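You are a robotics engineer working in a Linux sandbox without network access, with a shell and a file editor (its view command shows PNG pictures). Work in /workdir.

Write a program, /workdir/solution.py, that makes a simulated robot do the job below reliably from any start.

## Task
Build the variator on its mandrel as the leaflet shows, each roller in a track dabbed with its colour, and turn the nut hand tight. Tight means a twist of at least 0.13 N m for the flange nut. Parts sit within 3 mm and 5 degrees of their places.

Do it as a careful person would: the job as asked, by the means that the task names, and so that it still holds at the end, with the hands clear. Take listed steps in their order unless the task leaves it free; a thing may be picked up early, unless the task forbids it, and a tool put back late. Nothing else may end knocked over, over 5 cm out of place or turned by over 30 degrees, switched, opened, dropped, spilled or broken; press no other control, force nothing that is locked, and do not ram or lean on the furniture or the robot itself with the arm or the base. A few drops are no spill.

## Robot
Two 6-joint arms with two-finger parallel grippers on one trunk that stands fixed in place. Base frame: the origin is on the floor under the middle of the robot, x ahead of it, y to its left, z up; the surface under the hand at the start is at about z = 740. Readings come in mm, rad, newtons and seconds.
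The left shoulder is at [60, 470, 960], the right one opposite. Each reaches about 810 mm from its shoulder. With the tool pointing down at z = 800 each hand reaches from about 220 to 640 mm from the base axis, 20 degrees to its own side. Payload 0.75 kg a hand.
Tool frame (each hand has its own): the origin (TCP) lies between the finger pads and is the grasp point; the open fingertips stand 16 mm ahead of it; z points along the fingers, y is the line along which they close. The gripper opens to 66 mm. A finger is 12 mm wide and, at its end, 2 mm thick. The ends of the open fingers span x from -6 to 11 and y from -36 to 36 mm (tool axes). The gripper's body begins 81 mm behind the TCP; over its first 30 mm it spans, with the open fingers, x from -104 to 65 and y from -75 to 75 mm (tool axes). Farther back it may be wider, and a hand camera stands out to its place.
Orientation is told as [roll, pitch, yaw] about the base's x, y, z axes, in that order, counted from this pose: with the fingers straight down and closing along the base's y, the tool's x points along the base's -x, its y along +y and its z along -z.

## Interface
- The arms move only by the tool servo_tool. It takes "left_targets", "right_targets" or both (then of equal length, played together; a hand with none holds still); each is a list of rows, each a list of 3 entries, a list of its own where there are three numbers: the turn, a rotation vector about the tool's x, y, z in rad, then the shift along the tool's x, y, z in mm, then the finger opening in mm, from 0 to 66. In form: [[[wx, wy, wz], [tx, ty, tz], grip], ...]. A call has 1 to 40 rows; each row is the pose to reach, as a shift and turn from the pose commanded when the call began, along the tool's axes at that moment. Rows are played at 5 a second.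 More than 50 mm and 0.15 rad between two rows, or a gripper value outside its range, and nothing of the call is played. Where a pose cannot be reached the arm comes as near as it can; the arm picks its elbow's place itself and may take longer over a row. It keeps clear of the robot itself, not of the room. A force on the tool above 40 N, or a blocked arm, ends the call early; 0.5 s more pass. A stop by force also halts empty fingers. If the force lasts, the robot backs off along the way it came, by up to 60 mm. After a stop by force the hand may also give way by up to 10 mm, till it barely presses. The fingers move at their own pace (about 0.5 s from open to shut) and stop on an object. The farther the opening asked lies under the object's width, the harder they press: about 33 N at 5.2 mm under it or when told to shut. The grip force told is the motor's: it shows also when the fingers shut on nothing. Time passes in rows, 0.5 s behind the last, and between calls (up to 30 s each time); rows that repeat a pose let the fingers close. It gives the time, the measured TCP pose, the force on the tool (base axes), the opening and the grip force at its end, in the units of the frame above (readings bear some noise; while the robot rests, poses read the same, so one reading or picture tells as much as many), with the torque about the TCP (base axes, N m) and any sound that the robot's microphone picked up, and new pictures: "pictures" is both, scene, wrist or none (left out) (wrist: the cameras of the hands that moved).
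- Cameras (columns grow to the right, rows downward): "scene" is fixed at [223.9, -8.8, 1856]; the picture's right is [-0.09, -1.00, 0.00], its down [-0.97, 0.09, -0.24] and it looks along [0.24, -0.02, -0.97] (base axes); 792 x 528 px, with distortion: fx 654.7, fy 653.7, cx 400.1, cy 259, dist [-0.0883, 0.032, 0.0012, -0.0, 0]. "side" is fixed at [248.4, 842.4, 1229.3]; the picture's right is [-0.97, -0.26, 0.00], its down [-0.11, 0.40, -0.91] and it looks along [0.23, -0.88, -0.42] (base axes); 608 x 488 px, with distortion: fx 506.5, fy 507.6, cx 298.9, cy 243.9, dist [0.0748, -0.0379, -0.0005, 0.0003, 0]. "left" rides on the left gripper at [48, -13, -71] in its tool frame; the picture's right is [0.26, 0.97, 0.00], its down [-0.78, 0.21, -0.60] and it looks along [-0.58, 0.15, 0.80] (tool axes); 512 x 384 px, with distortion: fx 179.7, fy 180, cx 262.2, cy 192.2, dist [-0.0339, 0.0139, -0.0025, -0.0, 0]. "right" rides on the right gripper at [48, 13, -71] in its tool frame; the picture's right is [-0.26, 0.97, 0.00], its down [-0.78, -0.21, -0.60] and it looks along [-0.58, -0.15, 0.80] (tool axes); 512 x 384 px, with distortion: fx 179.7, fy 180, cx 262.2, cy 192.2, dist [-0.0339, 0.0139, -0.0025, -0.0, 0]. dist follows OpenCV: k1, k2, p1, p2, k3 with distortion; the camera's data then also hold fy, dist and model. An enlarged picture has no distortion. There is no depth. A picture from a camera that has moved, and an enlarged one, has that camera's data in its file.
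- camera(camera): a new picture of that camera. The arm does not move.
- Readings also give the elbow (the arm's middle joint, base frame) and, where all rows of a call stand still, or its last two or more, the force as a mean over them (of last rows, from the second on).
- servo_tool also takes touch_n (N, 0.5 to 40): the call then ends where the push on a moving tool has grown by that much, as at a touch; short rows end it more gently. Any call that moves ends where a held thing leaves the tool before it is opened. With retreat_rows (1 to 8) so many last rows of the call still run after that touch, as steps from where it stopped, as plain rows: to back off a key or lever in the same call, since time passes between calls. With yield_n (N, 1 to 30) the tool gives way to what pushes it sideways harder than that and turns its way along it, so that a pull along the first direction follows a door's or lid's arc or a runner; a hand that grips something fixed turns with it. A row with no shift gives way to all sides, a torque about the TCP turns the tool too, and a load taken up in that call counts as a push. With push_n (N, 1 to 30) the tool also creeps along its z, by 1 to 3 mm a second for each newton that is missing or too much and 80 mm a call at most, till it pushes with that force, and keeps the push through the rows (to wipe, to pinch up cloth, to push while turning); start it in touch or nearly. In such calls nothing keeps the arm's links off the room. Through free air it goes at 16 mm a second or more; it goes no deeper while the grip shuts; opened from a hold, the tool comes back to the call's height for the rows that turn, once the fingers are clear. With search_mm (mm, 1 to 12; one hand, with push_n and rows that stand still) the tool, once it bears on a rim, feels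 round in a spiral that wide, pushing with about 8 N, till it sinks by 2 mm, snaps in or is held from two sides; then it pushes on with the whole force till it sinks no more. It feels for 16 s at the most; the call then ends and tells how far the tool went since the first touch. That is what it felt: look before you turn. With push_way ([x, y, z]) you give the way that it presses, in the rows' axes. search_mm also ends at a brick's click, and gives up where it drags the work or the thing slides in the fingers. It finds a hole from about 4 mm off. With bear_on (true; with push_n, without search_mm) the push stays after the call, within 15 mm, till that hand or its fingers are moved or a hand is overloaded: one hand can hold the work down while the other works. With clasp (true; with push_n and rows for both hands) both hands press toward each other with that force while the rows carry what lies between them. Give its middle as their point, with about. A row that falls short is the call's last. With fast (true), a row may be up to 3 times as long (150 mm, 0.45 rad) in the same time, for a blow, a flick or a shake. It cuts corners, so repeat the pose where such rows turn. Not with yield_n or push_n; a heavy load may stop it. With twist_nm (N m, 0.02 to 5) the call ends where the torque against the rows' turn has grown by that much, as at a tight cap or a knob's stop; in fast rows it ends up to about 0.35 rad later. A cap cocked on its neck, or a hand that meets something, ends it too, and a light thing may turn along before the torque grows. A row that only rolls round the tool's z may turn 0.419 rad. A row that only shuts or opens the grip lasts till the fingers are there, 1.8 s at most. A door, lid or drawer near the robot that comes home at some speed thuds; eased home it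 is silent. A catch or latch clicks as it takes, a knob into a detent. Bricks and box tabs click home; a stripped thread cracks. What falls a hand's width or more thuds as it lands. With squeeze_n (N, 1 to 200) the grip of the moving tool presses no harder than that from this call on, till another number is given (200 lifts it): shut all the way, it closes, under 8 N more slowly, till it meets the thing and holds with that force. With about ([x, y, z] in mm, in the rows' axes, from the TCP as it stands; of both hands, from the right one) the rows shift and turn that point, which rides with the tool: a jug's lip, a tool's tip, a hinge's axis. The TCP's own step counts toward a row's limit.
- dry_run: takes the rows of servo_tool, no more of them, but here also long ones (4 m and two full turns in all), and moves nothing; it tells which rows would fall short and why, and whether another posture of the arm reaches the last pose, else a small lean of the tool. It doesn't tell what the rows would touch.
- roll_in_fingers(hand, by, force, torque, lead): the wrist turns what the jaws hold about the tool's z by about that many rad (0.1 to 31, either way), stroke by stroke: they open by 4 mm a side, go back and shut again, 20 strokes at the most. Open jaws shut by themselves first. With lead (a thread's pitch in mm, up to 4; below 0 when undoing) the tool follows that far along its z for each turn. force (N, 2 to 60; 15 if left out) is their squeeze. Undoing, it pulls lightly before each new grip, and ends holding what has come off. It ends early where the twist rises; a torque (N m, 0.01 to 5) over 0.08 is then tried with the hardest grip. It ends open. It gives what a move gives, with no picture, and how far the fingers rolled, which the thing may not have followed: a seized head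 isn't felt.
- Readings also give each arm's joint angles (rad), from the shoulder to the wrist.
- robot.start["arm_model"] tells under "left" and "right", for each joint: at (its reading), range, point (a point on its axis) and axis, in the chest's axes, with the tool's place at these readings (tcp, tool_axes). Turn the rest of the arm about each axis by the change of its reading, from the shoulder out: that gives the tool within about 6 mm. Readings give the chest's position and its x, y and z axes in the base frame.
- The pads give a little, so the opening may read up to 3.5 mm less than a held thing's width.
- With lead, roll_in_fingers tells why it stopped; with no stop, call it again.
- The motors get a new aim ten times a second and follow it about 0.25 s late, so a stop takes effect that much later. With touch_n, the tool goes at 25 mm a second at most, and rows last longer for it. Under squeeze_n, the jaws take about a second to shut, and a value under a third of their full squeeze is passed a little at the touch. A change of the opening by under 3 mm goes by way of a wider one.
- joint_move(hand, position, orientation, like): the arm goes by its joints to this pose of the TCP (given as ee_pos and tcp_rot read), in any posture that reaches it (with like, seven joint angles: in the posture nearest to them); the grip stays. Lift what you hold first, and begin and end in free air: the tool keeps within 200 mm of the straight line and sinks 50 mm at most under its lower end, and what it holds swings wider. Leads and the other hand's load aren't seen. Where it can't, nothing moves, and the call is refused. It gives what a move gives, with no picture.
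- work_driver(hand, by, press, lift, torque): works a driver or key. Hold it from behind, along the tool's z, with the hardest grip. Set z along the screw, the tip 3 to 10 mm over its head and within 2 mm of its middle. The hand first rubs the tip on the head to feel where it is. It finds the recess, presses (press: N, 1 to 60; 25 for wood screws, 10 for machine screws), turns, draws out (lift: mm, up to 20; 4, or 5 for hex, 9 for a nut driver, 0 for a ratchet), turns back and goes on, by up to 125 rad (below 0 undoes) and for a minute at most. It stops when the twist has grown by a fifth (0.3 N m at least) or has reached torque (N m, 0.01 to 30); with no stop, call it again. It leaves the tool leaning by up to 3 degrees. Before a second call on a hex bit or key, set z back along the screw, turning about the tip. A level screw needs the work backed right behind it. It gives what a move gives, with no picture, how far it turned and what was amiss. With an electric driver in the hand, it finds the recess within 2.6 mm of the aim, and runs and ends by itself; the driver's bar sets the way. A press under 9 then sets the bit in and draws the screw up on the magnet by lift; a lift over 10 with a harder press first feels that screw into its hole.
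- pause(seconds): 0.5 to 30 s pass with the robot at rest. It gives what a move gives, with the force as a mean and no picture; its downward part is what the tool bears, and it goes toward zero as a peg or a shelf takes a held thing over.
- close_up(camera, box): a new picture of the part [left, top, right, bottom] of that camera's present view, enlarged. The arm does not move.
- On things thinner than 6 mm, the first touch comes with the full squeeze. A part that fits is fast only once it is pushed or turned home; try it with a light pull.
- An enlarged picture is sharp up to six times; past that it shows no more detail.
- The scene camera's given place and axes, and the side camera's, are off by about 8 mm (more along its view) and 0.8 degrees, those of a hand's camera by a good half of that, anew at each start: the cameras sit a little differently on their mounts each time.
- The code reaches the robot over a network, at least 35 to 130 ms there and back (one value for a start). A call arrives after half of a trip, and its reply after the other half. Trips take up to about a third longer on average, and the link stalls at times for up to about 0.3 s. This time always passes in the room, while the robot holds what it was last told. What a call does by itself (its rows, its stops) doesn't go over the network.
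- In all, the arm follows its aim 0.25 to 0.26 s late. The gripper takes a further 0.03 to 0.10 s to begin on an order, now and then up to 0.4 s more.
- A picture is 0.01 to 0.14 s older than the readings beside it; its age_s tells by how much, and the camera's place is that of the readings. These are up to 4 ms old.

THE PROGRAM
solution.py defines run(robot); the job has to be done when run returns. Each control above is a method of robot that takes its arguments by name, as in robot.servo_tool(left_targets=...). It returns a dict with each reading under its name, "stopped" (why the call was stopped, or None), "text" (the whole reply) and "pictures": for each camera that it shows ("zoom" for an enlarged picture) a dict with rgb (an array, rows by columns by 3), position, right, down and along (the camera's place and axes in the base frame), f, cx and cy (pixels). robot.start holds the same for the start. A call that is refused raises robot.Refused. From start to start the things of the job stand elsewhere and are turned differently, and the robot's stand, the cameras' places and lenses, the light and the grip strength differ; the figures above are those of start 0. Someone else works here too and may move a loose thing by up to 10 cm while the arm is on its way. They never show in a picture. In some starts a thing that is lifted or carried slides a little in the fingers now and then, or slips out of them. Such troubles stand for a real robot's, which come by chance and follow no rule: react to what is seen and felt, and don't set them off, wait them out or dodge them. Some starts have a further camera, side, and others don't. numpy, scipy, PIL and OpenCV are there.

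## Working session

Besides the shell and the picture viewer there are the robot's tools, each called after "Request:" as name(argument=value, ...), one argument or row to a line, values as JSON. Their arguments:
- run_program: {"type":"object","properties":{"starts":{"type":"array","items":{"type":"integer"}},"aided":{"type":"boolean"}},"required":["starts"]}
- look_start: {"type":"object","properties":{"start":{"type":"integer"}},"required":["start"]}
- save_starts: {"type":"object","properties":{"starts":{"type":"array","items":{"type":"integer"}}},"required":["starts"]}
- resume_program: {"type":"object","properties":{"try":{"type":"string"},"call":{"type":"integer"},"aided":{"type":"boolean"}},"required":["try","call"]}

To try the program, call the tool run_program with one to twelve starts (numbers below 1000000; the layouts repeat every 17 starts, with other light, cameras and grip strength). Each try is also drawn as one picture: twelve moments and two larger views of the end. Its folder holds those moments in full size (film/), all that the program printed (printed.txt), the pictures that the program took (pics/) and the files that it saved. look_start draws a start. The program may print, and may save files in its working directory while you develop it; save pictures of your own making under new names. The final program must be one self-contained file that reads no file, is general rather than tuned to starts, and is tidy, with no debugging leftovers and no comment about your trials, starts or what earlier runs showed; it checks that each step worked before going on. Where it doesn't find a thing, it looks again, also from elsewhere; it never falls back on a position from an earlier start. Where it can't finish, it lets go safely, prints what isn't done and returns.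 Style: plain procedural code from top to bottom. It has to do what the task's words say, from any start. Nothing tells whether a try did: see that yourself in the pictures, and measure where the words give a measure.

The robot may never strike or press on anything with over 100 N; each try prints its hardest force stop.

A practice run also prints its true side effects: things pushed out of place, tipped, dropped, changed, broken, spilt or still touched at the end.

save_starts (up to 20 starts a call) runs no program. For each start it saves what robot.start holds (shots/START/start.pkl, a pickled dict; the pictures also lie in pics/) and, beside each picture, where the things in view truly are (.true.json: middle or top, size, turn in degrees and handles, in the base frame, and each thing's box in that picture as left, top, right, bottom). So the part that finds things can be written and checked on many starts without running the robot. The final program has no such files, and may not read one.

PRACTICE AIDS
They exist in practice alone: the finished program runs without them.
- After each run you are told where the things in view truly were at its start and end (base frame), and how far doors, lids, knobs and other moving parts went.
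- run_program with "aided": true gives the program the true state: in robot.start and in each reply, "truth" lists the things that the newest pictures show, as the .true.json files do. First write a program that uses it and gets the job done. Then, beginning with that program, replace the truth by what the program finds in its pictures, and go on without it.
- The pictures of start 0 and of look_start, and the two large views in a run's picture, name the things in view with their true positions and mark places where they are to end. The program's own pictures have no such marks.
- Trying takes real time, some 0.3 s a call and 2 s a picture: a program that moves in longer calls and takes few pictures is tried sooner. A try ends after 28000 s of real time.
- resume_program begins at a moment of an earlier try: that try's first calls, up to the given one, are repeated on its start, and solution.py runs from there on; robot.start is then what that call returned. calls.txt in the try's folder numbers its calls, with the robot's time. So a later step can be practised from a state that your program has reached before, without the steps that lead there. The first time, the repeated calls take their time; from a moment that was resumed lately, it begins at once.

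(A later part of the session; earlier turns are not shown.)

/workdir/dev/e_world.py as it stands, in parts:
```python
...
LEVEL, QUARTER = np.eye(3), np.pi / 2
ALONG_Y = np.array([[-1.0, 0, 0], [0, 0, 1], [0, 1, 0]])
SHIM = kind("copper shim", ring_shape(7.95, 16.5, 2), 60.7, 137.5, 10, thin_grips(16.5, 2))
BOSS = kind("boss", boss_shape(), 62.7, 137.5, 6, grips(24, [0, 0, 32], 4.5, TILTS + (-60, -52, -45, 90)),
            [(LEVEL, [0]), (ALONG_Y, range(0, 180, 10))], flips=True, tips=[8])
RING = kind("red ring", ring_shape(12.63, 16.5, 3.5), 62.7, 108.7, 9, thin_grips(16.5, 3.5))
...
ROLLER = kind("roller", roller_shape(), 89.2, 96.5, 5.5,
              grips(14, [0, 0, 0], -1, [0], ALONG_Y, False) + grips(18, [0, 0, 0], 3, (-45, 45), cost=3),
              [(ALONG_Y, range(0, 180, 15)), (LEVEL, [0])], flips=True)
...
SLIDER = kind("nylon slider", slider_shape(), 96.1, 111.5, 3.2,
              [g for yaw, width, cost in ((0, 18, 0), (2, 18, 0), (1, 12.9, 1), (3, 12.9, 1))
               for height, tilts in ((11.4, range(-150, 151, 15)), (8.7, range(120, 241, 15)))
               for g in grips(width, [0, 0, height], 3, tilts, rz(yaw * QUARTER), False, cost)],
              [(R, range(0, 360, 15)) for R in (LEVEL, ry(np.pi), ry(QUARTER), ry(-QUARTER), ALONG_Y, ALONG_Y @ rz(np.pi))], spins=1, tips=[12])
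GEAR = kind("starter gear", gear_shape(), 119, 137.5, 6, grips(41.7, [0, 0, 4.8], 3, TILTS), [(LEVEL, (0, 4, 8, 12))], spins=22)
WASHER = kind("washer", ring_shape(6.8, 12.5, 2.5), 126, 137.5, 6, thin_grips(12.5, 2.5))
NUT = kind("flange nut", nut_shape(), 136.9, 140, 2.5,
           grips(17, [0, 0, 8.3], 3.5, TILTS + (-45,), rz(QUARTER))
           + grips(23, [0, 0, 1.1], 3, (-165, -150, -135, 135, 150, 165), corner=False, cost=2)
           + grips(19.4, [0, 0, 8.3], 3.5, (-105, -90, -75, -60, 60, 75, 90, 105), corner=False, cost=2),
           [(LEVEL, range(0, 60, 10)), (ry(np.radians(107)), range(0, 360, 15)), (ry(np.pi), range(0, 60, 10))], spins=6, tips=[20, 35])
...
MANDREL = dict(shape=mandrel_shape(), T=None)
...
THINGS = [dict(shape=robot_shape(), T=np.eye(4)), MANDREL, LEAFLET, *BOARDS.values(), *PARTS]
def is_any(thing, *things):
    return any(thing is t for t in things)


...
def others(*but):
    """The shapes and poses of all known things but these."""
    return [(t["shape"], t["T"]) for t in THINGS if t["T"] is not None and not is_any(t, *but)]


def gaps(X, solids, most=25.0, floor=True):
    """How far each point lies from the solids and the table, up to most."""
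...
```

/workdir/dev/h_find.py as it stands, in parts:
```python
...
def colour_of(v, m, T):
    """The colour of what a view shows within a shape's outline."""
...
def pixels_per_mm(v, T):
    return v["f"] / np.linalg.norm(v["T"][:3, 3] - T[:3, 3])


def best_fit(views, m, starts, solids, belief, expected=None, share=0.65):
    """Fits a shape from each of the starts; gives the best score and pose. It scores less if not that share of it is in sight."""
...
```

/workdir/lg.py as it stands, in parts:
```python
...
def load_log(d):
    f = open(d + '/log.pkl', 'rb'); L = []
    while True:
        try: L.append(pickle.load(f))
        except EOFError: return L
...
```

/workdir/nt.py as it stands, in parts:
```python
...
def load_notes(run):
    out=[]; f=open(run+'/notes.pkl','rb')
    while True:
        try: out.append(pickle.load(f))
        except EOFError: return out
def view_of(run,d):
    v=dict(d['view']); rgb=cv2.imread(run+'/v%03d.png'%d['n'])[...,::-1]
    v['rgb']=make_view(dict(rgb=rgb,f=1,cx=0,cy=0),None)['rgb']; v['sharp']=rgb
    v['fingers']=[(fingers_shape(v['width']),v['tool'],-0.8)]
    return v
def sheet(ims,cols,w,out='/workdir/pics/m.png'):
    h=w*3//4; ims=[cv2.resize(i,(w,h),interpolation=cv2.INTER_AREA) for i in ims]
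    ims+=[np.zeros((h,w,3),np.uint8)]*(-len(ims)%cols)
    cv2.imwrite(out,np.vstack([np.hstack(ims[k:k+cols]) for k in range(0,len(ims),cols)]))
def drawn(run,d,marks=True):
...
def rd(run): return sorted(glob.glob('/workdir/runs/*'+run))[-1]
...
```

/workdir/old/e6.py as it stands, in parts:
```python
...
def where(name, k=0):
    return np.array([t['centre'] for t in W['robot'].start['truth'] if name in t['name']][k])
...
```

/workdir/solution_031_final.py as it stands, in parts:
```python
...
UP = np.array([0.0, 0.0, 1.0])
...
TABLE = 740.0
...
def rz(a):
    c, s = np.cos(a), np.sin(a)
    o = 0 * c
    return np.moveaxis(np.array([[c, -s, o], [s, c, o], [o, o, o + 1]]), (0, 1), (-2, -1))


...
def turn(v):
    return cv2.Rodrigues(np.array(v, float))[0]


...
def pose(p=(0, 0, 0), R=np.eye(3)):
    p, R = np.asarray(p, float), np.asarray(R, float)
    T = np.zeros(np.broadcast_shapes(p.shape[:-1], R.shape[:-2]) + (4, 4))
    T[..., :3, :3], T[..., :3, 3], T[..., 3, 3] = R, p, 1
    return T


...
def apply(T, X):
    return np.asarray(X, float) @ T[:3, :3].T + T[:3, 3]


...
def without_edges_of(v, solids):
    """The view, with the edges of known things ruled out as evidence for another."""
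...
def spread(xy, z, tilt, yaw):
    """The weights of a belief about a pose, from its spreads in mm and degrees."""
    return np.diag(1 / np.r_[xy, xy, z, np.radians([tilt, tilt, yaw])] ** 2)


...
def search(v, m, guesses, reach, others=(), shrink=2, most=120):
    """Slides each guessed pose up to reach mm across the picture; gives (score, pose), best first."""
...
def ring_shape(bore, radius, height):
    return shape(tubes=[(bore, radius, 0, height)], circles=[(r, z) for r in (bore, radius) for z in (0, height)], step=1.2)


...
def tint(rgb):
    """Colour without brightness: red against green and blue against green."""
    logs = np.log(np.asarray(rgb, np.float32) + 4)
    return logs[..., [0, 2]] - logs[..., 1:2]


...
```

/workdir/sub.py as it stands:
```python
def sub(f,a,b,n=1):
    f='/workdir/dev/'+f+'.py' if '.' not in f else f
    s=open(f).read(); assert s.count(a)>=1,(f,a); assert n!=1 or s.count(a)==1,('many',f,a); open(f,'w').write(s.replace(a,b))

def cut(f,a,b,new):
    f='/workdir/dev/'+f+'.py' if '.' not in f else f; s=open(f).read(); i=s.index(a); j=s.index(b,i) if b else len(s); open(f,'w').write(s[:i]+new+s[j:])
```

```bash
cd /workdir && cat > /tmp/c1.py <<'E'
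import sys; sys.path.insert(0,'/workdir')
from nt import *
for s in (136,137,139,143,149,152):
    run=rd('033_start%d'%s); N=load_notes(run); L=load_log(run)
    for d in N:
        if d['tag'].startswith('examine') and d['call']>110:
            tr=[l for l in L if l['call']==d['call']][0].get('truth')
            if tr is None: tr=[l for l in L if l['call']<=d['call'] and l.get('truth')][-1]['truth']
            print(s,d['n'],d['tag'],np.round(d['score'],2),np.round(d.get('X',0)),d.get('radius'),np.round(apply(d['items'][0][1],THINGS[d['items'][0][0]]['shape']['middle'])))
print(tr[0])
E
python3 /tmp/c1.py
```

```text
136 60 examine copper shim [0.05] [469. 135. 749.] 45 [488. 126. 750.]
136 61 examine copper shim [0.08] [531.  22. 800.] 85 [518. -92. 755.]
136 94 examine copper shim [0.07] [614. 306. 749.] 20 [640. 302. 750.]
136 95 examine copper shim [0.] [660. 264. 749.] 20 [633. 254. 741.]
136 96 examine copper shim [0.92] [460.  84. 749.] 20 [462.  77. 742.]
136 101 examine boss [0.71] [533. 130. 749.] 45 [529. 131. 763.]
136 109 examine red ring [0.5] [479.  74. 749.] 45 [476.  79. 742.]
136 110 examine red ring [0.12] [531.  23. 800.] 85 [537.  82. 756.]
136 143 examine red ring [0.05] [614. 306. 749.] 20 [644. 298. 751.]
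136 144 examine red ring [0.] [660. 264. 749.] 20 [629. 251. 742.]
136 145 examine red ring [0.22] [ 540. -192.  749.] 20 [ 532. -188.  751.]
136 146 examine red ring [0.09] [598. 320. 749.] 20 [597. 305. 751.]
136 147 examine red ring [0.06] [ 640. -162.  749.] 20 [ 642. -147.  751.]
136 148 examine red ring [0.09] [ 638. -122.  749.] 20 [ 660. -126.  751.]
136 149 examine red ring [0.24] [482.  94. 749.] 20 [478.  78. 743.]
136 150 examine red ring [0.02] [650. 180. 749.] 20 [627. 198. 742.]
136 151 examine red ring [0.04] [650. 442. 749.] 20 [670. 476. 742.]
136 152 examine red ring [0.19] [ 522. -172.  749.] 20 [ 535. -191.  751.]
136 153 examine red ring [0.08] [ 672. -202.  749.] 20 [ 678. -211.  742.]
136 154 examine red ring [0.12] [ 558. -320.  749.] 20 [ 539. -306.  751.]
136 155 examine red ring [0.12] [378. 252. 749.] 20 [372. 242. 751.]
136 156 examine red ring [0.15] [324. -88. 749.] 20 [313. -89. 742.]
136 157 examine red ring [0.08] [630. 126. 749.] 20 [656. 116. 742.]
136 158 examine red ring [0.09] [ 612. -328.  749.] 20 [ 616. -324.  751.]
136 159 examine red ring [0.11] [ 650. -214.  749.] 20 [ 680. -217.  747.]
136 160 examine red ring [0.08] [ 688. -168.  749.] 20 [ 697. -180.  742.]
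136 161 examine red ring [0.01] [692. 426. 749.] 20 [713. 454. 742.]
136 162 examine red ring [0.03] [662. 244. 749.] 20 [641. 230. 742.]
137 58 examine copper shim [0.78] [609. 224. 749.] 45 [605. 233. 750.]
137 66 examine boss [0.09] [589. 176. 749.] 45 [557. 181. 763.]
137 67 examine boss [0.18] [655. 147. 800.] 85 [713. 123. 819.]
137 100 examine boss [0.55] [570. 178. 749.] 20 [549. 177. 755.]
137 101 examine2 boss [0.52 0.6 ] 0 None [547. 177. 752.]
137 112 examine red ring [0.36] [655. 147. 800.] 85 [598. 199. 760.]
137 145 examine red ring [0.04] [746. 144. 749.] 20 [762. 148. 742.]
137 146 examine red ring [0.2] [616. -98. 749.] 20 [609. -91. 751.]
137 147 examine red ring [0.08] [742. 120. 749.] 20 [761. 146. 742.]
137 148 examine red ring [0.] [762. 130. 749.] 20 [796. 139. 742.]
137 149 examine red ring [0.26] [ 638. -230.  749.] 20 [ 673. -201.  751.]
137 150 examine red ring [0.14] [ 752. -190.  749.] 20 [ 744. -186.  742.]
137 151 examine red ring [0.09] [ 720. -204.  749.] 20 [ 735. -195.  751.]
137 152 examine red ring [0.31] [446. 320. 749.] 20 [433. 337. 759.]
137 153 examine red ring [0.14] [ 508. -144.  749.] 20 [ 502. -121.  751.]
137 154 examine red ring [0.38] [576. 374. 749.] 20 [563. 387. 751.]
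137 155 examine red ring [0.14] [ 512. -184.  749.] 20 [ 505. -171.  751.]
137 156 examine red ring [0.09] [440. 396. 749.] 20 [430. 407. 751.]
137 157 examine red ring [0.1] [690. -64. 749.] 20 [677. -55. 751.]
137 158 examine red ring [0.14] [ 442. -250.  749.] 20 [ 462. -222.  751.]
137 159 examine red ring [0.08] [398. 288. 749.] 20 [408. 304. 751.]
137 160 examine red ring [0.07] [ 694. -236.  749.] 20 [ 695. -235.  751.]
137 161 examine red ring [0.05] [ 626. -474.  749.] 20 [ 609. -449.  742.]
137 162 examine red ring [0.14] [ 650. -212.  749.] 20 [ 677. -196.  751.]
137 163 examine red ring [0.08] [660. 310. 749.] 20 [664. 318. 751.]
137 164 examine red ring [0.07] [750. 164. 749.] 20 [763. 151. 742.]
137 172 examine sliding pulley face [0.78] [458.  45. 749.] 45 [467.  47. 761.]
137 192 examine sliding pulley face [0.78] [456.  46. 749.] 45 [456.  46. 761.]
139 61 examine copper shim [0.85] [370. 236. 749.] 45 [370. 236. 741.]
139 69 examine boss [0.19] [387. 200. 749.] 45 [391. 234. 763.]
139 70 examine boss [0.19] [372. 128. 800.] 85 [444. 107. 777.]
139 103 examine boss [0.29] [382. 268. 749.] 20 [386. 246. 761.]
139 104 examine boss [0.36] [384. 228. 749.] 20 [389. 247. 752.]
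139 105 examine boss [0.6] [402. 266. 749.] 20 [384. 247. 754.]
139 106 examine2 boss [0.6 0.7] 0 None [386. 246. 752.]
139 114 examine red ring [0.88] [358. 259. 749.] 45 [358. 260. 742.]
139 135 examine roller [0.54] [373. 127. 800.] 85 [408. 122. 841.]
139 136 examine2 roller [0.48 0.59] 0 None [417. 122. 843.]
139 152 examine nylon slider [0.88] [372.   2. 749.] 45 [373.   2. 748.]
139 166 examine starter gear [0.05] [373. 127. 800.] 85 [363. 133. 849.]
139 199 examine starter gear [0.2] [344. -10. 749.] 20 [346. -12. 744.]
139 200 examine starter gear [0.26] [362. -20. 749.] 20 [346. -13. 757.]
139 201 examine starter gear [0.15] [496. -98. 749.] 20 [489. -84. 753.]
139 202 examine starter gear [0.09] [600. 276. 749.] 20 [607. 282. 753.]
139 203 examine starter gear [0.1] [582. 246. 749.] 20 [611. 245. 753.]
139 204 examine starter gear [0.15] [498. 348. 749.] 20 [493. 348. 753.]
139 205 examine starter gear [0.23] [326. -20. 749.] 20 [346.  -9. 752.]
139 206 examine starter gear [0.16] [362. 384. 749.] 20 [362. 394. 753.]
139 207 examine starter gear [0.1] [564. 262. 749.] 20 [578. 260. 753.]
139 208 examine starter gear [0.09] [ 576. -232.  749.] 20 [ 607. -239.  752.]
139 209 examine starter gear [0.08] [316. 452. 749.] 20 [335. 460. 753.]
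139 210 examine starter gear [0.2] [360.   4. 749.] 20 [344. -14. 744.]
139 211 examine starter gear [0.16] [ 328. -248.  749.] 20 [ 345. -225.  753.]
139 212 examine starter gear [0.15] [454. -38. 749.] 20 [442. -41. 753.]
139 213 examine starter gear [0.07] [ 822. -448.  749.] 20 [ 819. -475.  744.]
139 214 examine starter gear [0.07] [278. -72. 749.] 20 [301. -81. 753.]
139 215 examine starter gear [0.1] [594. 464. 749.] 20 [607. 462. 753.]
139 216 examine starter gear [0.04] [344. 448. 749.] 20 [368. 466. 753.]
139 217 examine starter gear [0.15] [482. -80. 749.] 20 [477. -85. 753.]
139 218 examine starter gear [0.11] [360. 310. 749.] 20 [356. 323. 753.]
139 221 examine washer [0.78] [429.  34. 749.] 45 [426.  29. 741.]
139 234 examine flange nut [0.75] [404. 233. 749.] 45 [403. 229. 747.]
143 90 examine copper shim [0.06] [524. 184. 749.] 20 [493. 171. 750.]
143 91 examine copper shim [0.18] [356. 300. 749.] 20 [352. 310. 750.]
143 92 examine copper shim [0.29] [440. 440. 749.] 20 [419. 458. 747.]
143 93 examine copper shim [0.08] [ 510. -302.  749.] 20 [ 486. -283.  750.]
143 94 examine copper shim [0.18] [ 652. -292.  749.] 20 [ 652. -276.  741.]
143 95 examine copper shim [0.19] [ 384. -208.  749.] 20 [ 386. -201.  750.]
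143 96 examine copper shim [0.07] [522. 206. 749.] 20 [519. 177. 750.]
143 97 examine copper shim [0.2] [490. 272. 749.] 20 [485. 291. 750.]
143 98 examine copper shim [0.06] [ 580. -318.  749.] 20 [ 567. -306.  750.]
143 99 examine copper shim [0.18] [ 340. -260.  749.] 20 [ 345. -253.  750.]
143 100 examine copper shim [0.04] [574. 206. 749.] 20 [589. 179. 750.]
143 101 examine copper shim [0.11] [ 386. -256.  749.] 20 [ 382. -241.  750.]
143 102 examine copper shim [0.19] [ 334. -164.  749.] 20 [ 338. -156.  750.]
143 103 examine copper shim [0.19] [ 336. -212.  749.] 20 [ 341. -205.  750.]
143 104 examine copper shim [0.2] [370. 218. 749.] 20 [355. 241. 750.]
143 105 examine copper shim [0.13] [ 380. -162.  749.] 20 [ 376. -145.  750.]
143 106 examine copper shim [0.13] [ 562. -330.  749.] 20 [ 540. -305.  750.]
143 107 examine copper shim [0.11] [456. 426. 749.] 20 [440. 431. 750.]
143 108 examine copper shim [0.11] [ 320. -322.  749.] 20 [ 334. -294.  750.]
143 109 examine copper shim [0.04] [312. 196. 749.] 20 [327. 217. 750.]
143 112 examine boss [0.27] [481. 129. 749.] 45 [459. 120. 752.]
143 113 examine boss [0.1] [501.  25. 800.] 85 [533.   2. 817.]
143 146 examine boss [0.3] [496. 120. 749.] 20 [508. 127. 752.]
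143 147 examine boss [0.11] [354. 302. 749.] 20 [357. 322. 761.]
143 148 examine boss [0.17] [ 510. -302.  749.] 20 [ 491. -276.  761.]
143 149 examine boss [0.16] [ 652. -292.  749.] 20 [ 656. -281.  752.]
143 150 examine boss [0.23] [ 384. -208.  749.] 20 [ 373. -180.  761.]
143 151 examine boss [0.19] [490. 272. 749.] 20 [476. 282. 776.]
143 152 examine boss [0.37] [ 580. -318.  749.] 20 [ 553. -295.  764.]
143 153 examine boss [0.25] [ 340. -260.  749.] 20 [ 332. -231.  761.]
143 154 examine boss [0.14] [574. 206. 749.] 20 [570. 222. 761.]
143 155 examine boss [0.31] [ 386. -256.  749.] 20 [ 378. -275.  766.]
143 156 examine boss [0.23] [ 332. -164.  749.] 20 [ 328. -166.  765.]
143 157 examine boss [0.22] [436. 116. 749.] 20 [439. 153. 763.]
143 158 examine boss [0.34] [ 336. -212.  749.] 20 [ 332. -229.  762.]
143 159 examine boss [0.33] [ 380. -162.  749.] 20 [ 374. -178.  763.]
143 160 examine boss [0.14] [370. 218. 749.] 20 [349. 238. 772.]
143 161 examine boss [0.18] [524. 180. 749.] 20 [500. 163. 752.]
143 162 examine boss [0.25] [ 560. -328.  749.] 20 [ 564. -297.  773.]
143 163 examine boss [0.31] [ 320. -322.  749.] 20 [ 335. -306.  764.]
143 164 examine boss [0.22] [312. 196. 749.] 20 [341. 174. 761.]
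143 165 examine boss [0.09] [ 612. -200.  749.] 20 [ 590. -189.  763.]
143 166 examine boss [0.18] [481. 129. 749.] 45 [483. 172. 752.]
143 167 examine boss [0.12] [501.  25. 800.] 85 [560. -24. 817.]
143 200 examine boss [0.3] [496. 120. 749.] 20 [509. 126. 752.]
143 201 examine boss [0.13] [354. 302. 749.] 20 [331. 305. 761.]
143 202 examine boss [0.23] [ 384. -208.  749.] 20 [ 377. -228.  761.]
143 203 examine boss [0.25] [ 510. -302.  749.] 20 [ 491. -276.  761.]
143 204 examine boss [0.2] [ 652. -292.  749.] 20 [ 643. -270.  752.]
143 205 examine boss [0.18] [490. 272. 749.] 20 [474. 287. 772.]
143 206 examine boss [0.13] [574. 206. 749.] 20 [557. 210. 761.]
143 207 examine boss [0.23] [ 340. -260.  749.] 20 [ 335. -280.  761.]
143 208 examine boss [0.23] [ 580. -318.  749.] 20 [ 559. -304.  761.]
143 209 examine boss [0.27] [ 386. -256.  749.] 20 [ 379. -275.  766.]
143 210 examine boss [0.21] [ 334. -164.  749.] 20 [ 328. -166.  765.]
143 211 examine boss [0.22] [ 338. -214.  749.] 20 [ 332. -226.  763.]
143 212 examine boss [0.14] [370. 218. 749.] 20 [354. 243. 761.]
143 213 examine boss [0.26] [ 380. -164.  749.] 20 [ 374. -178.  761.]
143 214 examine boss [0.25] [ 562. -328.  749.] 20 [ 569. -297.  761.]
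143 215 examine boss [0.18] [524. 180. 749.] 20 [501. 164. 752.]
143 216 examine boss [0.12] [410. 112. 749.] 20 [439. 133. 752.]
143 217 examine boss [0.26] [434. 114. 749.] 20 [445. 139. 752.]
143 218 examine boss [0.12] [ 612. -200.  749.] 20 [ 614. -197.  752.]
143 219 examine boss [0.37] [ 320. -322.  749.] 20 [ 313. -307.  761.]
149 63 examine boss [0.63] [385. 122. 749.] 45 [383. 125. 763.]
149 64 examine2 boss [0.65 0.76] 0 None [382. 125. 763.]
149 72 examine red ring [0.83] [358. 130. 749.] 45 [357. 131. 742.]
149 89 examine roller [0.72] [337. -54. 749.] 45 [347. -77. 750.]
149 106 examine nylon slider [0.84] [ 380. -140.  749.] 45 [ 381. -140.  757.]
149 113 examine nylon slider [0.66] [ 442. -195.  749.] 45 [ 441. -196.  758.]
149 114 examine2 nylon slider [0.7  0.75] 0 None [ 441. -196.  758.]
149 131 examine starter gear [0.02] [359.  19. 800.] 85 [293. -11. 759.]
149 164 examine starter gear [0.2] [ 498. -212.  749.] 20 [ 490. -203.  753.]
149 165 examine starter gear [0.21] [360. 266. 749.] 20 [366. 263. 753.]
149 166 examine starter gear [0.12] [ 576. -306.  749.] 20 [ 558. -283.  753.]
149 167 examine starter gear [0.13] [564. 116. 749.] 20 [569. 112. 753.]
149 168 examine starter gear [0.17] [ 484. -192.  749.] 20 [ 490. -207.  753.]
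149 169 examine starter gear [0.09] [606. 318. 749.] 20 [626. 335. 753.]
149 170 examine starter gear [0.08] [494. 332. 749.] 20 [510. 316. 753.]
149 171 examine starter gear [0.22] [444. 328. 749.] 20 [448. 320. 753.]
149 172 examine starter gear [0.08] [ 546. -360.  749.] 20 [ 543. -338.  753.]
149 173 examine starter gear [0.08] [ 576. -158.  749.] 20 [ 600. -177.  752.]
149 174 examine starter gear [0.09] [ 638. -298.  749.] 20 [ 632. -289.  744.]
149 175 examine starter gear [0.09] [476. 214. 749.] 20 [491. 215. 753.]
149 176 examine starter gear [0.07] [340. 202. 749.] 20 [351. 197. 753.]
149 177 examine starter gear [0.05] [ 548. -340.  749.] 20 [ 532. -323.  753.]
149 178 examine starter gear [0.08] [630. 312. 749.] 20 [654. 325. 752.]
149 179 examine starter gear [0.09] [356. 382. 749.] 20 [352. 370. 753.]
149 180 examine starter gear [0.09] [ 340. -264.  749.] 20 [ 328. -248.  753.]
149 181 examine starter gear [0.13] [372. 340. 749.] 20 [378. 330. 753.]
149 182 examine starter gear [0.08] [662. 434. 749.] 20 [685. 446. 744.]
149 183 examine starter gear [0.21] [ 478. -214.  749.] 20 [ 489. -203.  753.]
149 189 examine washer [0.68] [359.  19. 800.] 85 [371.  -8. 858.]
149 190 examine2 washer [0.56 0.54] 0 None [371.  -8. 858.]
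149 196 examine flange nut [0.18] [390.  86. 749.] 45 [432.  60. 750.]
149 197 examine flange nut [0.03] [359.  19. 800.] 85 [426. -30. 765.]
149 230 examine flange nut [0.69] [390. 136. 749.] 20 [385. 137. 750.]
149 231 examine2 flange nut [0.47 0.66] 0 None [385. 137. 750.]
149 236 examine flange nut [0.54] [437. 258. 749.] 45 [436. 258. 759.]
149 237 examine2 flange nut [0.5  0.64] 0 None [436. 258. 759.]
149 240 examine flange nut [0.57] [436. 258. 749.] 45 [436. 258. 759.]
149 241 examine2 flange nut [0.56 0.64] 0 None [436. 258. 759.]
152 60 examine copper shim [0.81] [529. -38. 800.] 85 [516.  -7. 797.]
152 61 examine2 copper shim [0.73 0.67] 0 None [516.  -7. 797.]
152 69 examine boss [0.74] [505.  28. 749.] 45 [503.  30. 779.]
152 77 examine red ring [0.86] [463.  50. 749.] 45 [459.  48. 742.]
152 96 examine red ring [0.13] [ 442. -309.  749.] 45 [ 452. -320.  751.]
152 129 examine red ring [0.] [632. 298. 749.] 20 [606. 281. 751.]
152 130 examine red ring [0.21] [ 488. -262.  749.] 20 [ 477. -259.  751.]
152 131 examine red ring [0.06] [ 432. -308.  749.] 20 [ 453. -319.  751.]
152 132 examine red ring [0.06] [ 460. -314.  749.] 20 [ 447. -318.  751.]
152 133 examine red ring [0.12] [580.  46. 749.] 20 [558.  40. 742.]
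152 134 examine red ring [0.] [628. 230. 749.] 20 [602. 245. 751.]
152 135 examine red ring [0.14] [ 598. -394.  749.] 20 [ 575. -389.  751.]
152 136 examine red ring [0.1] [398. 198. 749.] 20 [398. 209. 751.]
152 137 examine red ring [0.04] [ 514. -392.  749.] 20 [ 491. -401.  751.]
152 138 examine red ring [0.24] [ 516. -372.  749.] 20 [ 546. -361.  751.]
152 139 examine red ring [0.21] [ 474. -246.  749.] 20 [ 479. -260.  751.]
152 140 examine red ring [0.15] [ 570. -394.  749.] 20 [ 556. -372.  751.]
152 141 examine red ring [0.] [618. 314. 749.] 20 [594. 297. 751.]
152 142 examine red ring [0.08] [638. 318. 749.] 20 [618. 308. 751.]
152 143 examine red ring [0.03] [590.  28. 749.] 20 [565.  24. 742.]
152 144 examine red ring [0.38] [532. 170. 749.] 20 [527. 183. 752.]
152 145 examine red ring [0.2] [552. 190. 749.] 20 [528. 180. 751.]
152 146 examine red ring [0.41] [404. 122. 749.] 20 [392. 136. 759.]
152 147 examine red ring [0.12] [366. 312. 749.] 20 [362. 304. 751.]
152 148 examine red ring [0.06] [850. 276. 749.] 20 [882. 307. 742.]
{'name': 'variator mandrel', 'centre': [529.0, -37.0, 809.0], 'size': [150.0, 130.0, 138.0], 'yaw': -68.0, 'tilt': 0, 'foot_top_z': [740.0, 877.0]}
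```

```bash
cd /workdir && cp -r dev dev_bak_033 && cat > /tmp/ed7.py <<'E'
import sys; sys.path.insert(0,'/workdir')
from sub import sub,cut
cut('h_find','def perch_guesses','def pixels_per_mm','''def relief(X, radius):
    """The heights of the known things round a spot, on a grid of 2 mm."""
    steps = np.arange(-radius, radius + 2, 2.0)
    tops = np.stack(np.meshgrid(X[0] + steps, X[1] + steps, [TABLE + 140], indexing="ij"), -1).reshape(-1, 3)
    sinking, solids = np.arange(len(tops)), others()
    while len(sinking):
        room = gaps(tops[sinking], solids)
        sinking = sinking[room > 0.2]
        tops[sinking, 2] -= np.maximum(room[room > 0.2], 0.7)
    return dict(corner=tops[0, :2], z=tops[:, 2].reshape(len(steps), -1))


def floats_by(land, X):
    """How far sets of points can sink till they meet a relief."""
    cells = np.clip(np.round((X[..., :2] - land["corner"]) / 2).astype(int), 0, len(land["z"]) - 1)
    return (X[..., 2] - land["z"][cells[..., 0], cells[..., 1]]).min(-1)


def perch_guesses(k, X, radius, land):
    """The ways in which a kind of part may lie round a spot if it has fallen on other things or leans on them, and how far apart these are."""
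    m, on_edge = k["shape"], [(ALONG_Y, range(0, 180, 10))] * is_any(k, RING, GEAR)
    rests = [rz(np.radians(yaw)) @ R for R, yaws in list(k["rests"]) + on_edge for yaw in yaws]
    tips = np.array([LEVEL] + [turn(a * R[0]) for a in np.radians([10, 20, 32, 45]) for R in rz(np.arange(12) * np.pi / 6)])
    spacing = max(7, radius * np.sqrt(len(rests) / 600))
    spots = np.stack(np.meshgrid(*[np.arange(-radius, radius + 1, spacing)] * 2, [0]), -1).reshape(-1, 3)
    spots = spots[np.linalg.norm(spots, axis=1) < radius + spacing / 2] + X * [1, 1, 0]
    points, guesses = 0.93 * (m["hull"] - m["middle"]), []
    for R in rests:
        heights = np.array([-floats_by(land, spots[:, None] + points @ (tip @ R).T) for tip in tips])
        for spot, column_of_heights in zip(spots, heights.T):
            for n in np.argsort(column_of_heights - 0.5 * tips[:, 2, 2])[:1 + 2 * (len(rests) < 4 or R[2, 2] > 0.9)]:
                guesses.append(pose(spot + column_of_heights[n] * UP - tips[n] @ R @ m["middle"], tips[n] @ R))
    return guesses, spacing


''')
E
python3 /tmp/ed7.py && cat > /tmp/c2.py <<'E'
import sys; sys.path.insert(0,'/workdir')
from nt import *
def setup(s,n):
    run=rd('033_start%d'%s); d=[d for d in load_notes(run) if d['n']==n and d['tag'].startswith('examine')][0]
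    for t,T in zip(THINGS,d['things']): t['T']=T
    return run,d,view_of(run,d)
def perched(views,k,X,radius):
    m=k['shape']; solids=others()
    land=relief(X,radius+m['radius']+10)
    t=time.time(); G,sp=perch_guesses(k,X,radius,land); t1=time.time()
    views=[without_edges_of(v,solids) for v in views]; v=views[0]
    shrink=int(np.clip(round(pixels_per_mm(v,G[len(G)//2])*0.8),1,6))
    found=search(v,m,G,0.75*sp,solids,shrink); t2=time.time()
    res=[]
    for sc,T in found[:25]:
        s,T=best_fit(views,m,[T],solids,spread(5,6,12,15))
        res.append((s,T,sc,floats_by(land,apply(T,m['middle']+0.93*(m['hull']-m['middle'])))))
    res.sort(key=lambda r:-r[0])
    print('  ',len(G),'t %.1f %.1f %.1f'%(t1-t,t2-t1,time.time()-t2),[(round(r[0],2),round(r[2],2),round(r[3],1)) for r in res[:4]],apply(res[0][1],m['middle']),np.degrees(np.arccos(res[0][1][2,2])).round(),tint(colour_of(v,m,res[0][1])))
    return res[0]
if __name__=='__main__':
  ims=[]
  for s,n,k in [(136,109,RING),(136,149,RING),(137,112,RING),(139,135,ROLLER),(139,166,GEAR),(143,54,SHIM),(143,112,BOSS),(143,146,BOSS),(149,131,GEAR),(149,189,WASHER),(152,96,RING),(152,131,RING)]:
    try: run,d,v=setup(s,n)
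    except IndexError: print('no',s,n); continue
    print(s,n,k['name'])
    r=perched([v],k,d['X'],d['radius'])
    ims.append(drawn(run,dict(d,items=[([i for i,t in enumerate(THINGS) if t['shape'] is k['shape']][0],r[1])],score=r[0])))
  sheet(ims,4,480)
E
python3 /tmp/c2.py
```

```text
136 109 red ring
   2478 t 0.2 6.5 0.3 [(np.float64(0.89), np.float32(0.22), np.float64(-4.9)), (np.float64(0.89), np.float32(0.24), np.float64(-5.3)), (np.float64(0.89), np.float32(0.26), np.float64(-5.3)), (np.float64(0.89), np.float32(0.35), np.float64(-5.7))] [474.85  79.17 748.95] 23.0 [ 0.82 -0.04]
136 149 red ring
   651 t 0.1 1.7 0.4 [(np.float64(0.8), np.float32(0.34), np.float64(-2.7)), (np.float64(0.79), np.float32(0.38), np.float64(-2.4)), (np.float64(0.79), np.float32(0.24), np.float64(-2.2)), (np.float64(0.79), np.float32(0.2), np.float64(-1.4))] [474.41  78.99 749.97] 23.0 [ 0.8  -0.04]
137 112 red ring
   2478 t 0.2 5.8 0.1 [(np.float64(0.67), np.float32(0.38), np.float64(7.5)), (np.float64(0.3), np.float32(0.41), np.float64(3.3)), (np.float64(0.25), np.float32(0.38), np.float64(1.9)), (np.float64(0.24), np.float32(0.38), np.float64(-1.4))] [703.35 166.35 805.47] 141.0 [-0.01 -0.06]
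139 135 roller
   2460 t 0.3 4.6 0.2 [(np.float64(0.84), np.float32(0.26), np.float64(-14.6)), (np.float64(0.82), np.float32(0.25), np.float64(-2.2)), (np.float64(0.59), np.float32(0.25), np.float64(-2.0)), (np.float64(0.46), np.float32(0.23), np.float64(-10.8))] [357.6  109.76 828.89] 95.0 [-0.01  0.03]
139 166 starter gear
   3060 t 0.3 6.7 0.1 [(np.float64(0.73), np.float32(0.27), np.float64(82.1)), (np.float64(0.61), np.float32(0.31), np.float64(-10.9)), (np.float64(0.6), np.float32(0.28), np.float64(36.2)), (np.float64(0.42), np.float32(0.29), np.float64(41.2))] [395.19 204.85 838.95] 56.0 [-0.22 -0.1 ]
no 143 54
143 112 boss
   2478 t 0.3 7.1 0.4 [(np.float64(0.41), np.float32(0.15), np.float64(-33.2)), (np.float64(0.4), np.float32(0.14), np.float64(-9.1)), (np.float64(0.32), np.float32(0.15), np.float64(-2.9)), (np.float64(0.3), np.float32(0.14), np.float64(-39.4))] [481.66 167.63 755.92] 84.0 [-0.01 -0.07]
143 146 boss
   651 t 0.1 1.9 0.3 [(np.float64(0.34), np.float32(0.11), np.float64(-9.8)), (np.float64(0.26), np.float32(0.12), np.float64(-1.9)), (np.float64(0.24), np.float32(0.13), np.float64(-6.5)), (np.float64(0.24), np.float32(0.17), np.float64(5.5))] [510.3  125.01 741.74] 91.0 [-0.24 -0.15]
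149 131 starter gear
   3060 t 0.3 7.7 0.2 [(np.float64(0.84), np.float32(0.23), np.float64(28.9)), (np.float64(0.83), np.float32(0.31), np.float64(67.4)), (np.float64(0.74), np.float32(0.28), np.float64(1.6)), (np.float64(0.57), np.float32(0.37), np.float64(86.7))] [423.4   55.63 847.17] 56.0 [-0.3  -0.15]
149 189 washer
   1506 t 0.0 3.6 0.2 [(np.float64(0.67), np.float32(0.21), np.float64(6.2)), (np.float64(0.67), np.float32(0.25), np.float64(5.7)), (np.float64(0.67), np.float32(0.22), np.float64(8.0)), (np.float64(0.67), np.float32(0.32), np.float64(7.9))] [371.01  -7.65 857.81] 15.0 [-0.03 -0.03]
152 96 red ring
   2478 t 0.2 6.5 0.3 [(np.float64(0.38), np.float32(0.09), np.float64(-6.2)), (np.float64(0.37), np.float32(0.09), np.float64(-6.4)), (np.float64(0.37), np.float32(0.09), np.float64(-6.5)), (np.float64(0.37), np.float32(0.1), np.float64(-4.9))] [ 477.59 -261.6   752.76] 34.0 [-0.03 -0.06]
152 131 red ring
   651 t 0.1 1.6 0.4 [(np.float64(0.19), np.float32(0.09), np.float64(6.7)), (np.float64(0.18), np.float32(0.1), np.float64(4.9)), (np.float64(0.18), np.float32(0.08), np.float64(5.8)), (np.float64(0.16), np.float32(0.08), np.float64(6.7))] [ 444.52 -322.99  768.39] 130.0 [-0.03 -0.06]
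```

View /workdir/pics/m.png

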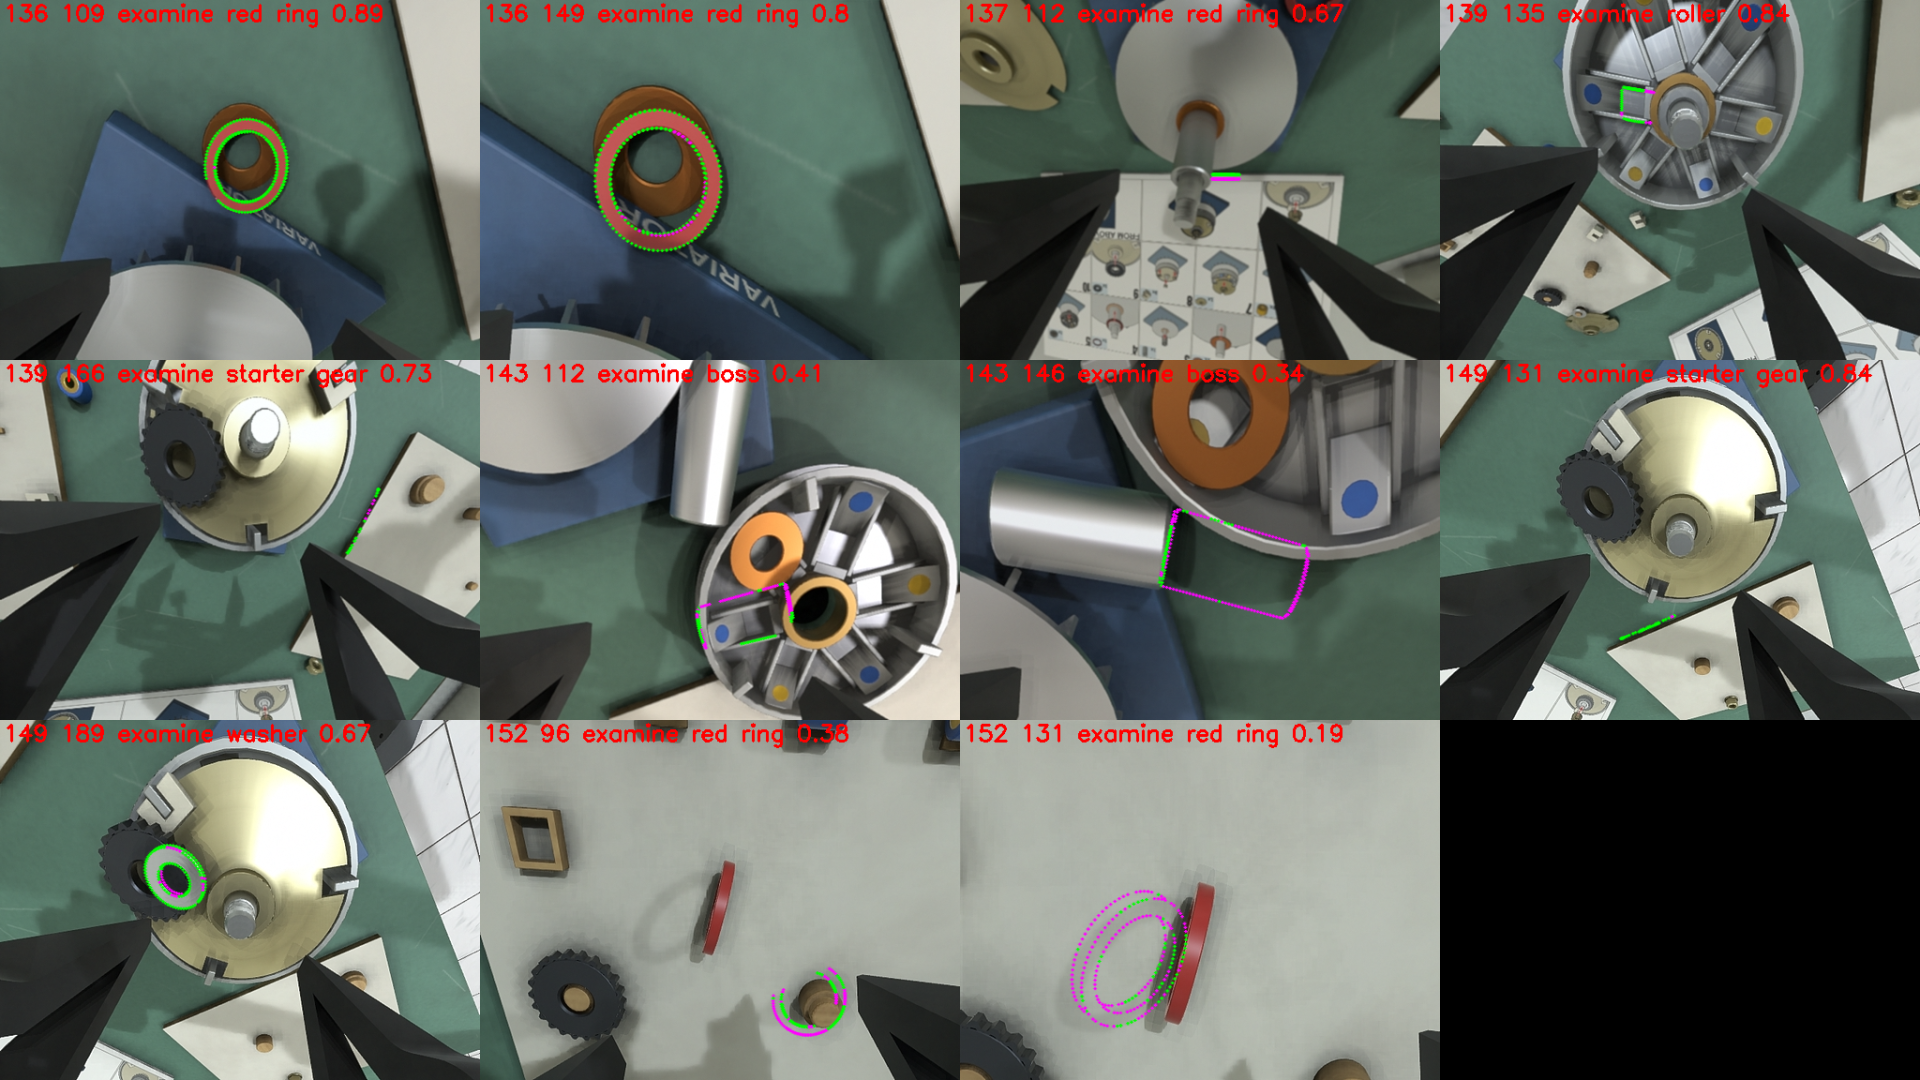

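```bash
cd /workdir && cat > /tmp/c3.py <<'E'
import sys; sys.path.insert(0,'/workdir'); sys.path.insert(0,'/tmp')
from c2 import *
for s,n,k,name in [(139,166,GEAR,'gear'),(143,146,BOSS,'boss'),(149,131,GEAR,'gear'),(152,131,RING,'ring')]:
    run,d,v=setup(s,n); L=load_log(run)
    tr=[l for l in L if l['call']<=d['call'] and l.get('truth')][-1]['truth']
    t=[t for t in tr if name in t['name']]; m0=[t for t in tr if 'mandrel' in t['name']]
    print(s,n,t, d['X'], MANDREL['T'][:3,3], m0[:1])
    if not t: continue
    m=k['shape']; X=np.array(t[0]['centre']); solids=others()
    u=without_edges_of(v,solids)
    G=[]
    for R,yaws in list(k['rests'])+[(ALONG_Y,range(0,180,10))]*(k is RING):
      for yaw in yaws:
        for tip in [LEVEL]+[turn(a*Q[0]) for a in np.radians([10,20,32]) for Q in rz(np.arange(12)*np.pi/6)]:
            Q=tip@rz(np.radians(yaw))@R; G.append(pose(X-Q@m['middle'],Q))
    for sh in (0.6,1.0):
      shrink=int(np.clip(round(pixels_per_mm(v,G[0])*sh),1,6))
      f=search(u,m,G,14,solids,shrink)
      r=[best_fit([u],m,[T],solids,spread(5,6,12,15))+(sc,) for sc,T in f[:8]]
      land=relief(X,60)
      print(shrink,[(round(a,2),round(float(c),2),apply(T,m['middle']).round(),np.degrees(np.arccos(T[2,2])).round(),round(floats_by(land,apply(T,m['middle']+0.93*(m['hull']-m['middle']))),1)) for a,T,c in sorted(r,key=lambda r:-r[0])[:2]])
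E
python3 /tmp/c3.py
```

```text
139 166 [{'name': 'starter gear', 'centre': [391.0, 95.0, 852.0], 'size': [41.0, 41.0, 7.0], 'yaw': -142.0, 'tilt': 22, 'foot_top_z': [841.0, 864.0]}] [373.11 127.12 800.15] [373.16 127.19 740.15] [{'name': 'variator mandrel', 'centre': [376.0, 126.0, 809.0], 'size': [150.0, 130.0, 138.0], 'yaw': -177.0, 'tilt': 0, 'foot_top_z': [740.0, 877.0]}]
1 [(np.float64(0.59), 0.13, array([387.,  97., 853.]), np.float64(22.0), np.float64(-2.6)), (np.float64(0.59), 0.14, array([387.,  97., 853.]), np.float64(21.0), np.float64(-1.9))]
2 [(np.float64(0.59), 0.15, array([387.,  97., 853.]), np.float64(21.0), np.float64(-1.7)), (np.float64(0.59), 0.16, array([387.,  97., 853.]), np.float64(21.0), np.float64(-1.7))]
143 146 [{'name': 'pulley boss', 'centre': [476.0, 97.0, 768.0], 'size': [24.0, 24.0, 46.0], 'yaw': -32.0, 'tilt': 90, 'foot_top_z': [751.0, 785.0]}] [496. 120. 749.] [501.1   25.21 740.02] [{'name': 'variator mandrel', 'centre': [505.0, 27.0, 809.0], 'size': [150.0, 130.0, 138.0], 'yaw': -99.0, 'tilt': 0, 'foot_top_z': [740.0, 877.0]}]
2 [(np.float64(0.68), 0.22, array([472.,  96., 769.]), np.float64(89.0), np.float64(-28.4)), (np.float64(0.67), 0.22, array([472.,  96., 769.]), np.float64(89.0), np.float64(-28.5))]
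3 [(np.float64(0.68), 0.27, array([472.,  96., 769.]), np.float64(89.0), np.float64(-28.4)), (np.float64(0.67), 0.26, array([472.,  96., 769.]), np.float64(89.0), np.float64(-28.7))]
149 131 [{'name': 'starter gear', 'centre': [380.0, -13.0, 851.0], 'size': [41.0, 41.0, 7.0], 'yaw': -68.0, 'tilt': 15, 'foot_top_z': [841.0, 862.0]}] [358.95  18.79 800.43] [358.97  18.77 740.43] [{'name': 'variator mandrel', 'centre': [358.0, 22.0, 809.0], 'size': [150.0, 130.0, 138.0], 'yaw': 1.0, 'tilt': 0, 'foot_top_z': [740.0, 877.0]}]
1 [(np.float64(0.72), 0.15, array([381., -16., 852.]), np.float64(15.0), np.float64(0.5)), (np.float64(0.71), 0.13, array([381., -16., 852.]), np.float64(15.0), np.float64(0.5))]
2 [(np.float64(0.71), 0.16, array([381., -16., 852.]), np.float64(15.0), np.float64(0.5)), (np.float64(0.71), 0.15, array([381., -16., 852.]), np.float64(15.0), np.float64(0.5))]
152 131 [{'name': 'red restrictor ring', 'centre': [443.0, -309.0, 765.0], 'size': [33.0, 33.0, 4.0], 'yaw': 173.0, 'tilt': 90, 'foot_top_z': [745.0, 785.0]}] [ 432. -308.  749.] [527.88 -38.12 740.29] [{'name': 'variator mandrel', 'centre': [529.0, -37.0, 809.0], 'size': [150.0, 130.0, 138.0], 'yaw': -68.0, 'tilt': 0, 'foot_top_z': [740.0, 877.0]}]
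2 [(np.float64(0.7), 0.25, array([ 437., -309.,  785.]), np.float64(94.0), np.float64(20.5)), (np.float64(0.63), 0.19, array([ 438., -314.,  788.]), np.float64(91.0), np.float64(23.3))]
4 [(np.float64(0.7), 0.25, array([ 437., -309.,  785.]), np.float64(94.0), np.float64(20.5)), (np.float64(0.63), 0.26, array([ 438., -314.,  787.]), np.float64(91.0), np.float64(22.9))]
```

```bash
cd /workdir && cat > /tmp/ed8.py <<'E'
import sys; sys.path.insert(0,'/workdir')
from sub import sub,cut
cut('h_find','def relief','def pixels_per_mm','''def relief(X, radius, top):
    """The heights of the known things round a spot, as met on the way down from a top, on a grid of 2 mm."""
    steps = np.arange(-radius, radius + 2, 2.0)
    tops = np.stack(np.meshgrid(X[0] + steps, X[1] + steps, [top], indexing="ij"), -1).reshape(-1, 3)
    sinking, solids = np.arange(len(tops)), others()
    while len(sinking):
        room = gaps(tops[sinking], solids)
        sinking = sinking[room > 0.2]
        tops[sinking, 2] -= np.maximum(room[room > 0.2], 0.7)
    return tops[:, 2].reshape(len(steps), -1)


def perch_guesses(k, X, radius):
    """The ways in which a kind of part may lie round a spot if it has fallen on other things or leans on them, and how far apart these are."""
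    m, span = k["shape"], radius + k["shape"]["radius"] + 20
    rests = [rz(np.radians(yaw)) @ R for R, yaws in k["rests"] for yaw in (yaws[:1] if k is GEAR else yaws)]
    tips = np.array([LEVEL] + [turn(a * R[0]) for a in np.radians([10, 20, 32, 45]) for R in rz(np.arange(12) * np.pi / 6)])
    spacing = max(7, radius * np.sqrt(len(rests) / 600))
    spots = np.stack(np.meshgrid(*[np.arange(-radius, radius + 1, spacing)] * 2), -1).reshape(-1, 2)
    spots = spots[np.linalg.norm(spots, axis=1) < radius + spacing / 2]
    high, low, guesses = relief(X, span, TABLE + 140), relief(X, span, TABLE + 24), []
    for R in rests:
        heights = []
        for tip in tips:
            points = 0.93 * (m["hull"] - m["middle"]) @ (tip @ R).T
            cells = tuple(np.round((spots[:, None] + points[:, :2] + span) / 2).astype(int).clip(0, len(low) - 1).T)
            heights.append((np.where(low[cells].max(0) < TABLE + 24, low[cells], high[cells]) - points[:, 2:]).max(0))
        for spot, options in zip(spots, np.transpose(heights)):
            for n in np.argsort(options - 0.5 * tips[:, 2, 2])[:3 if len(rests) < 4 else 1]:
                guesses.append(pose(np.append(X[:2] + spot, options[n]) - tips[n] @ R @ m["middle"], tips[n] @ R))
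    return guesses, spacing


''')
sub('h_find','def read_colour','''def has_its_colour(k, v, T):
    red, blue = tint(colour_of(v, k["shape"], T))
    return abs(red - blue) > 0.33 if k is ROLLER else red > 0.25 if is_any(k, SHIM, RING) else True


def match_perched(views, k, guesses, reach):
    """Like match, for a part that may lie at any slant; it has to touch what it lies on and to have its colour."""
    m, solids, best = k["shape"], others(), (0.0, guesses[0])
    views = [without_edges_of(v, solids) for v in views]
    shrink = int(np.clip(round(pixels_per_mm(views[0], guesses[len(guesses) // 2]) * 0.8), 1, 6))
    found = search(views[0], ring_shape(7.4, 20, 7) if k is GEAR else m, guesses, reach, solids, shrink)
    for T in guesses[:1] + [T for _, T in found[:40]]:
        starts = [T @ pose(R=rz(np.radians(a))) for a in ((0, 4, 8, 12) if k is GEAR else (0,))]
        score, T = best_fit(views, m, starts, solids, spread(5, 6, 12, 15))
        if score > best[0] and has_its_colour(k, views[0], T):
            score *= np.exp(-(max(abs(gaps(apply(T, m["X"]), solids).min()) - 3, 0) / 8) ** 2)
            best = max(best, (score, T), key=lambda r: r[0])
    return best


def read_colour''')
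E
python3 /tmp/ed8.py && cat > /tmp/c4.py <<'E'
import sys; sys.path.insert(0,'/workdir'); sys.path.insert(0,'/tmp')
from c2 import *
ims=[]
for s,n,k in [(136,109,RING),(136,149,RING),(137,112,RING),(139,135,ROLLER),(139,166,GEAR),(143,55,SHIM),(143,112,BOSS),(143,146,BOSS),(149,131,GEAR),(149,189,WASHER),(152,60,SHIM),(149,197,NUT),(149,197,SLIDER),(139,135,SLIDER),(139,135,NUT),(139,135,BOSS),(139,135,WASHER),(139,135,GEAR),(143,112,SLIDER),(143,112,WASHER)]:
    try: run,d,v=setup(s,n)
    except IndexError: print('no',s,n); continue
    t=time.time(); G,sp=perch_guesses(k,d['X'],d['radius']); r=match_perched([v],k,G,0.75*sp)
    print(s,n,k['name'],len(G),round(r[0],2),apply(r[1],k['shape']['middle']),round(time.time()-t,1),tint(colour_of(v,k['shape'],r[1])))
    ims.append(drawn(run,dict(d,tag=k['name'],items=[([i for i,t in enumerate(THINGS) if t['shape'] is k['shape']][0],r[1])],score=r[0])))
sheet(ims,5,380)
E
python3 /tmp/c4.py
```

```text
136 109 red ring 432 0.88 [474.92  79.15 748.79] 1.6 [ 0.82 -0.04]
136 149 red ring 93 0.8 [474.39  79.01 750.02] 0.8 [ 0.8  -0.04]
137 112 red ring 1506 0.4 [598.05 198.67 759.95] 2.8 [ 0.79 -0.1 ]
139 135 roller 2132 0.0 [350.59  42.28 748.43] 3.5 [-0.04 -0.03]
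139 166 starter gear 1506 0.04 [425.09 176.77 764.61] 3.2 [ 0.   -0.15]
143 55 copper shim 432 0.89 [469.37 156.03 760.83] 1.6 [ 0.44 -0.62]
143 112 boss 2242 0.43 [481.71 167.56 756.  ] 6.2 [-0.02 -0.07]
143 146 boss 589 0.26 [505.53 126.95 750.06] 2.2 [-0.23 -0.15]
149 131 starter gear 1506 0.07 [334.69 -64.12 741.83] 3.2 [-0.28 -0.1 ]
149 189 washer 1506 0.02 [291.7   69.95 755.56] 3.0 [-0.05 -0.  ]
152 60 copper shim 1506 0.0 [ 507.02 -123.04  754.42] 3.0 [-0.29  0.23]
149 197 flange nut 2412 0.01 [337.1  -65.71 745.9 ] 5.4 [-0.28 -0.11]
149 197 nylon slider 3024 0.29 [433.57 -36.71 758.07] 6.6 [-0.13  0.03]
139 135 nylon slider 3024 0.0 [329.67  42.28 746.98] 5.7 [-0.28 -0.11]
139 135 flange nut 2412 0.14 [407.02 210.17 749.24] 4.9 [-0.04 -0.02]
139 135 boss 2242 0.09 [359.87 208.31 750.41] 5.2 [-0.06  0.15]
139 135 washer 1506 0.04 [308.49  74.29 759.5 ] 2.7 [-0.17 -0.03]
139 135 starter gear 1506 0.11 [383.85 212.29 756.11] 3.4 [-0.04 -0.02]
143 112 nylon slider 3024 0.54 [486.17 107.3  763.16] 9.0 [ 0.02 -0.05]
143 112 washer 432 0.41 [449.04 171.54 773.33] 1.8 [ 0.08 -0.45]
```

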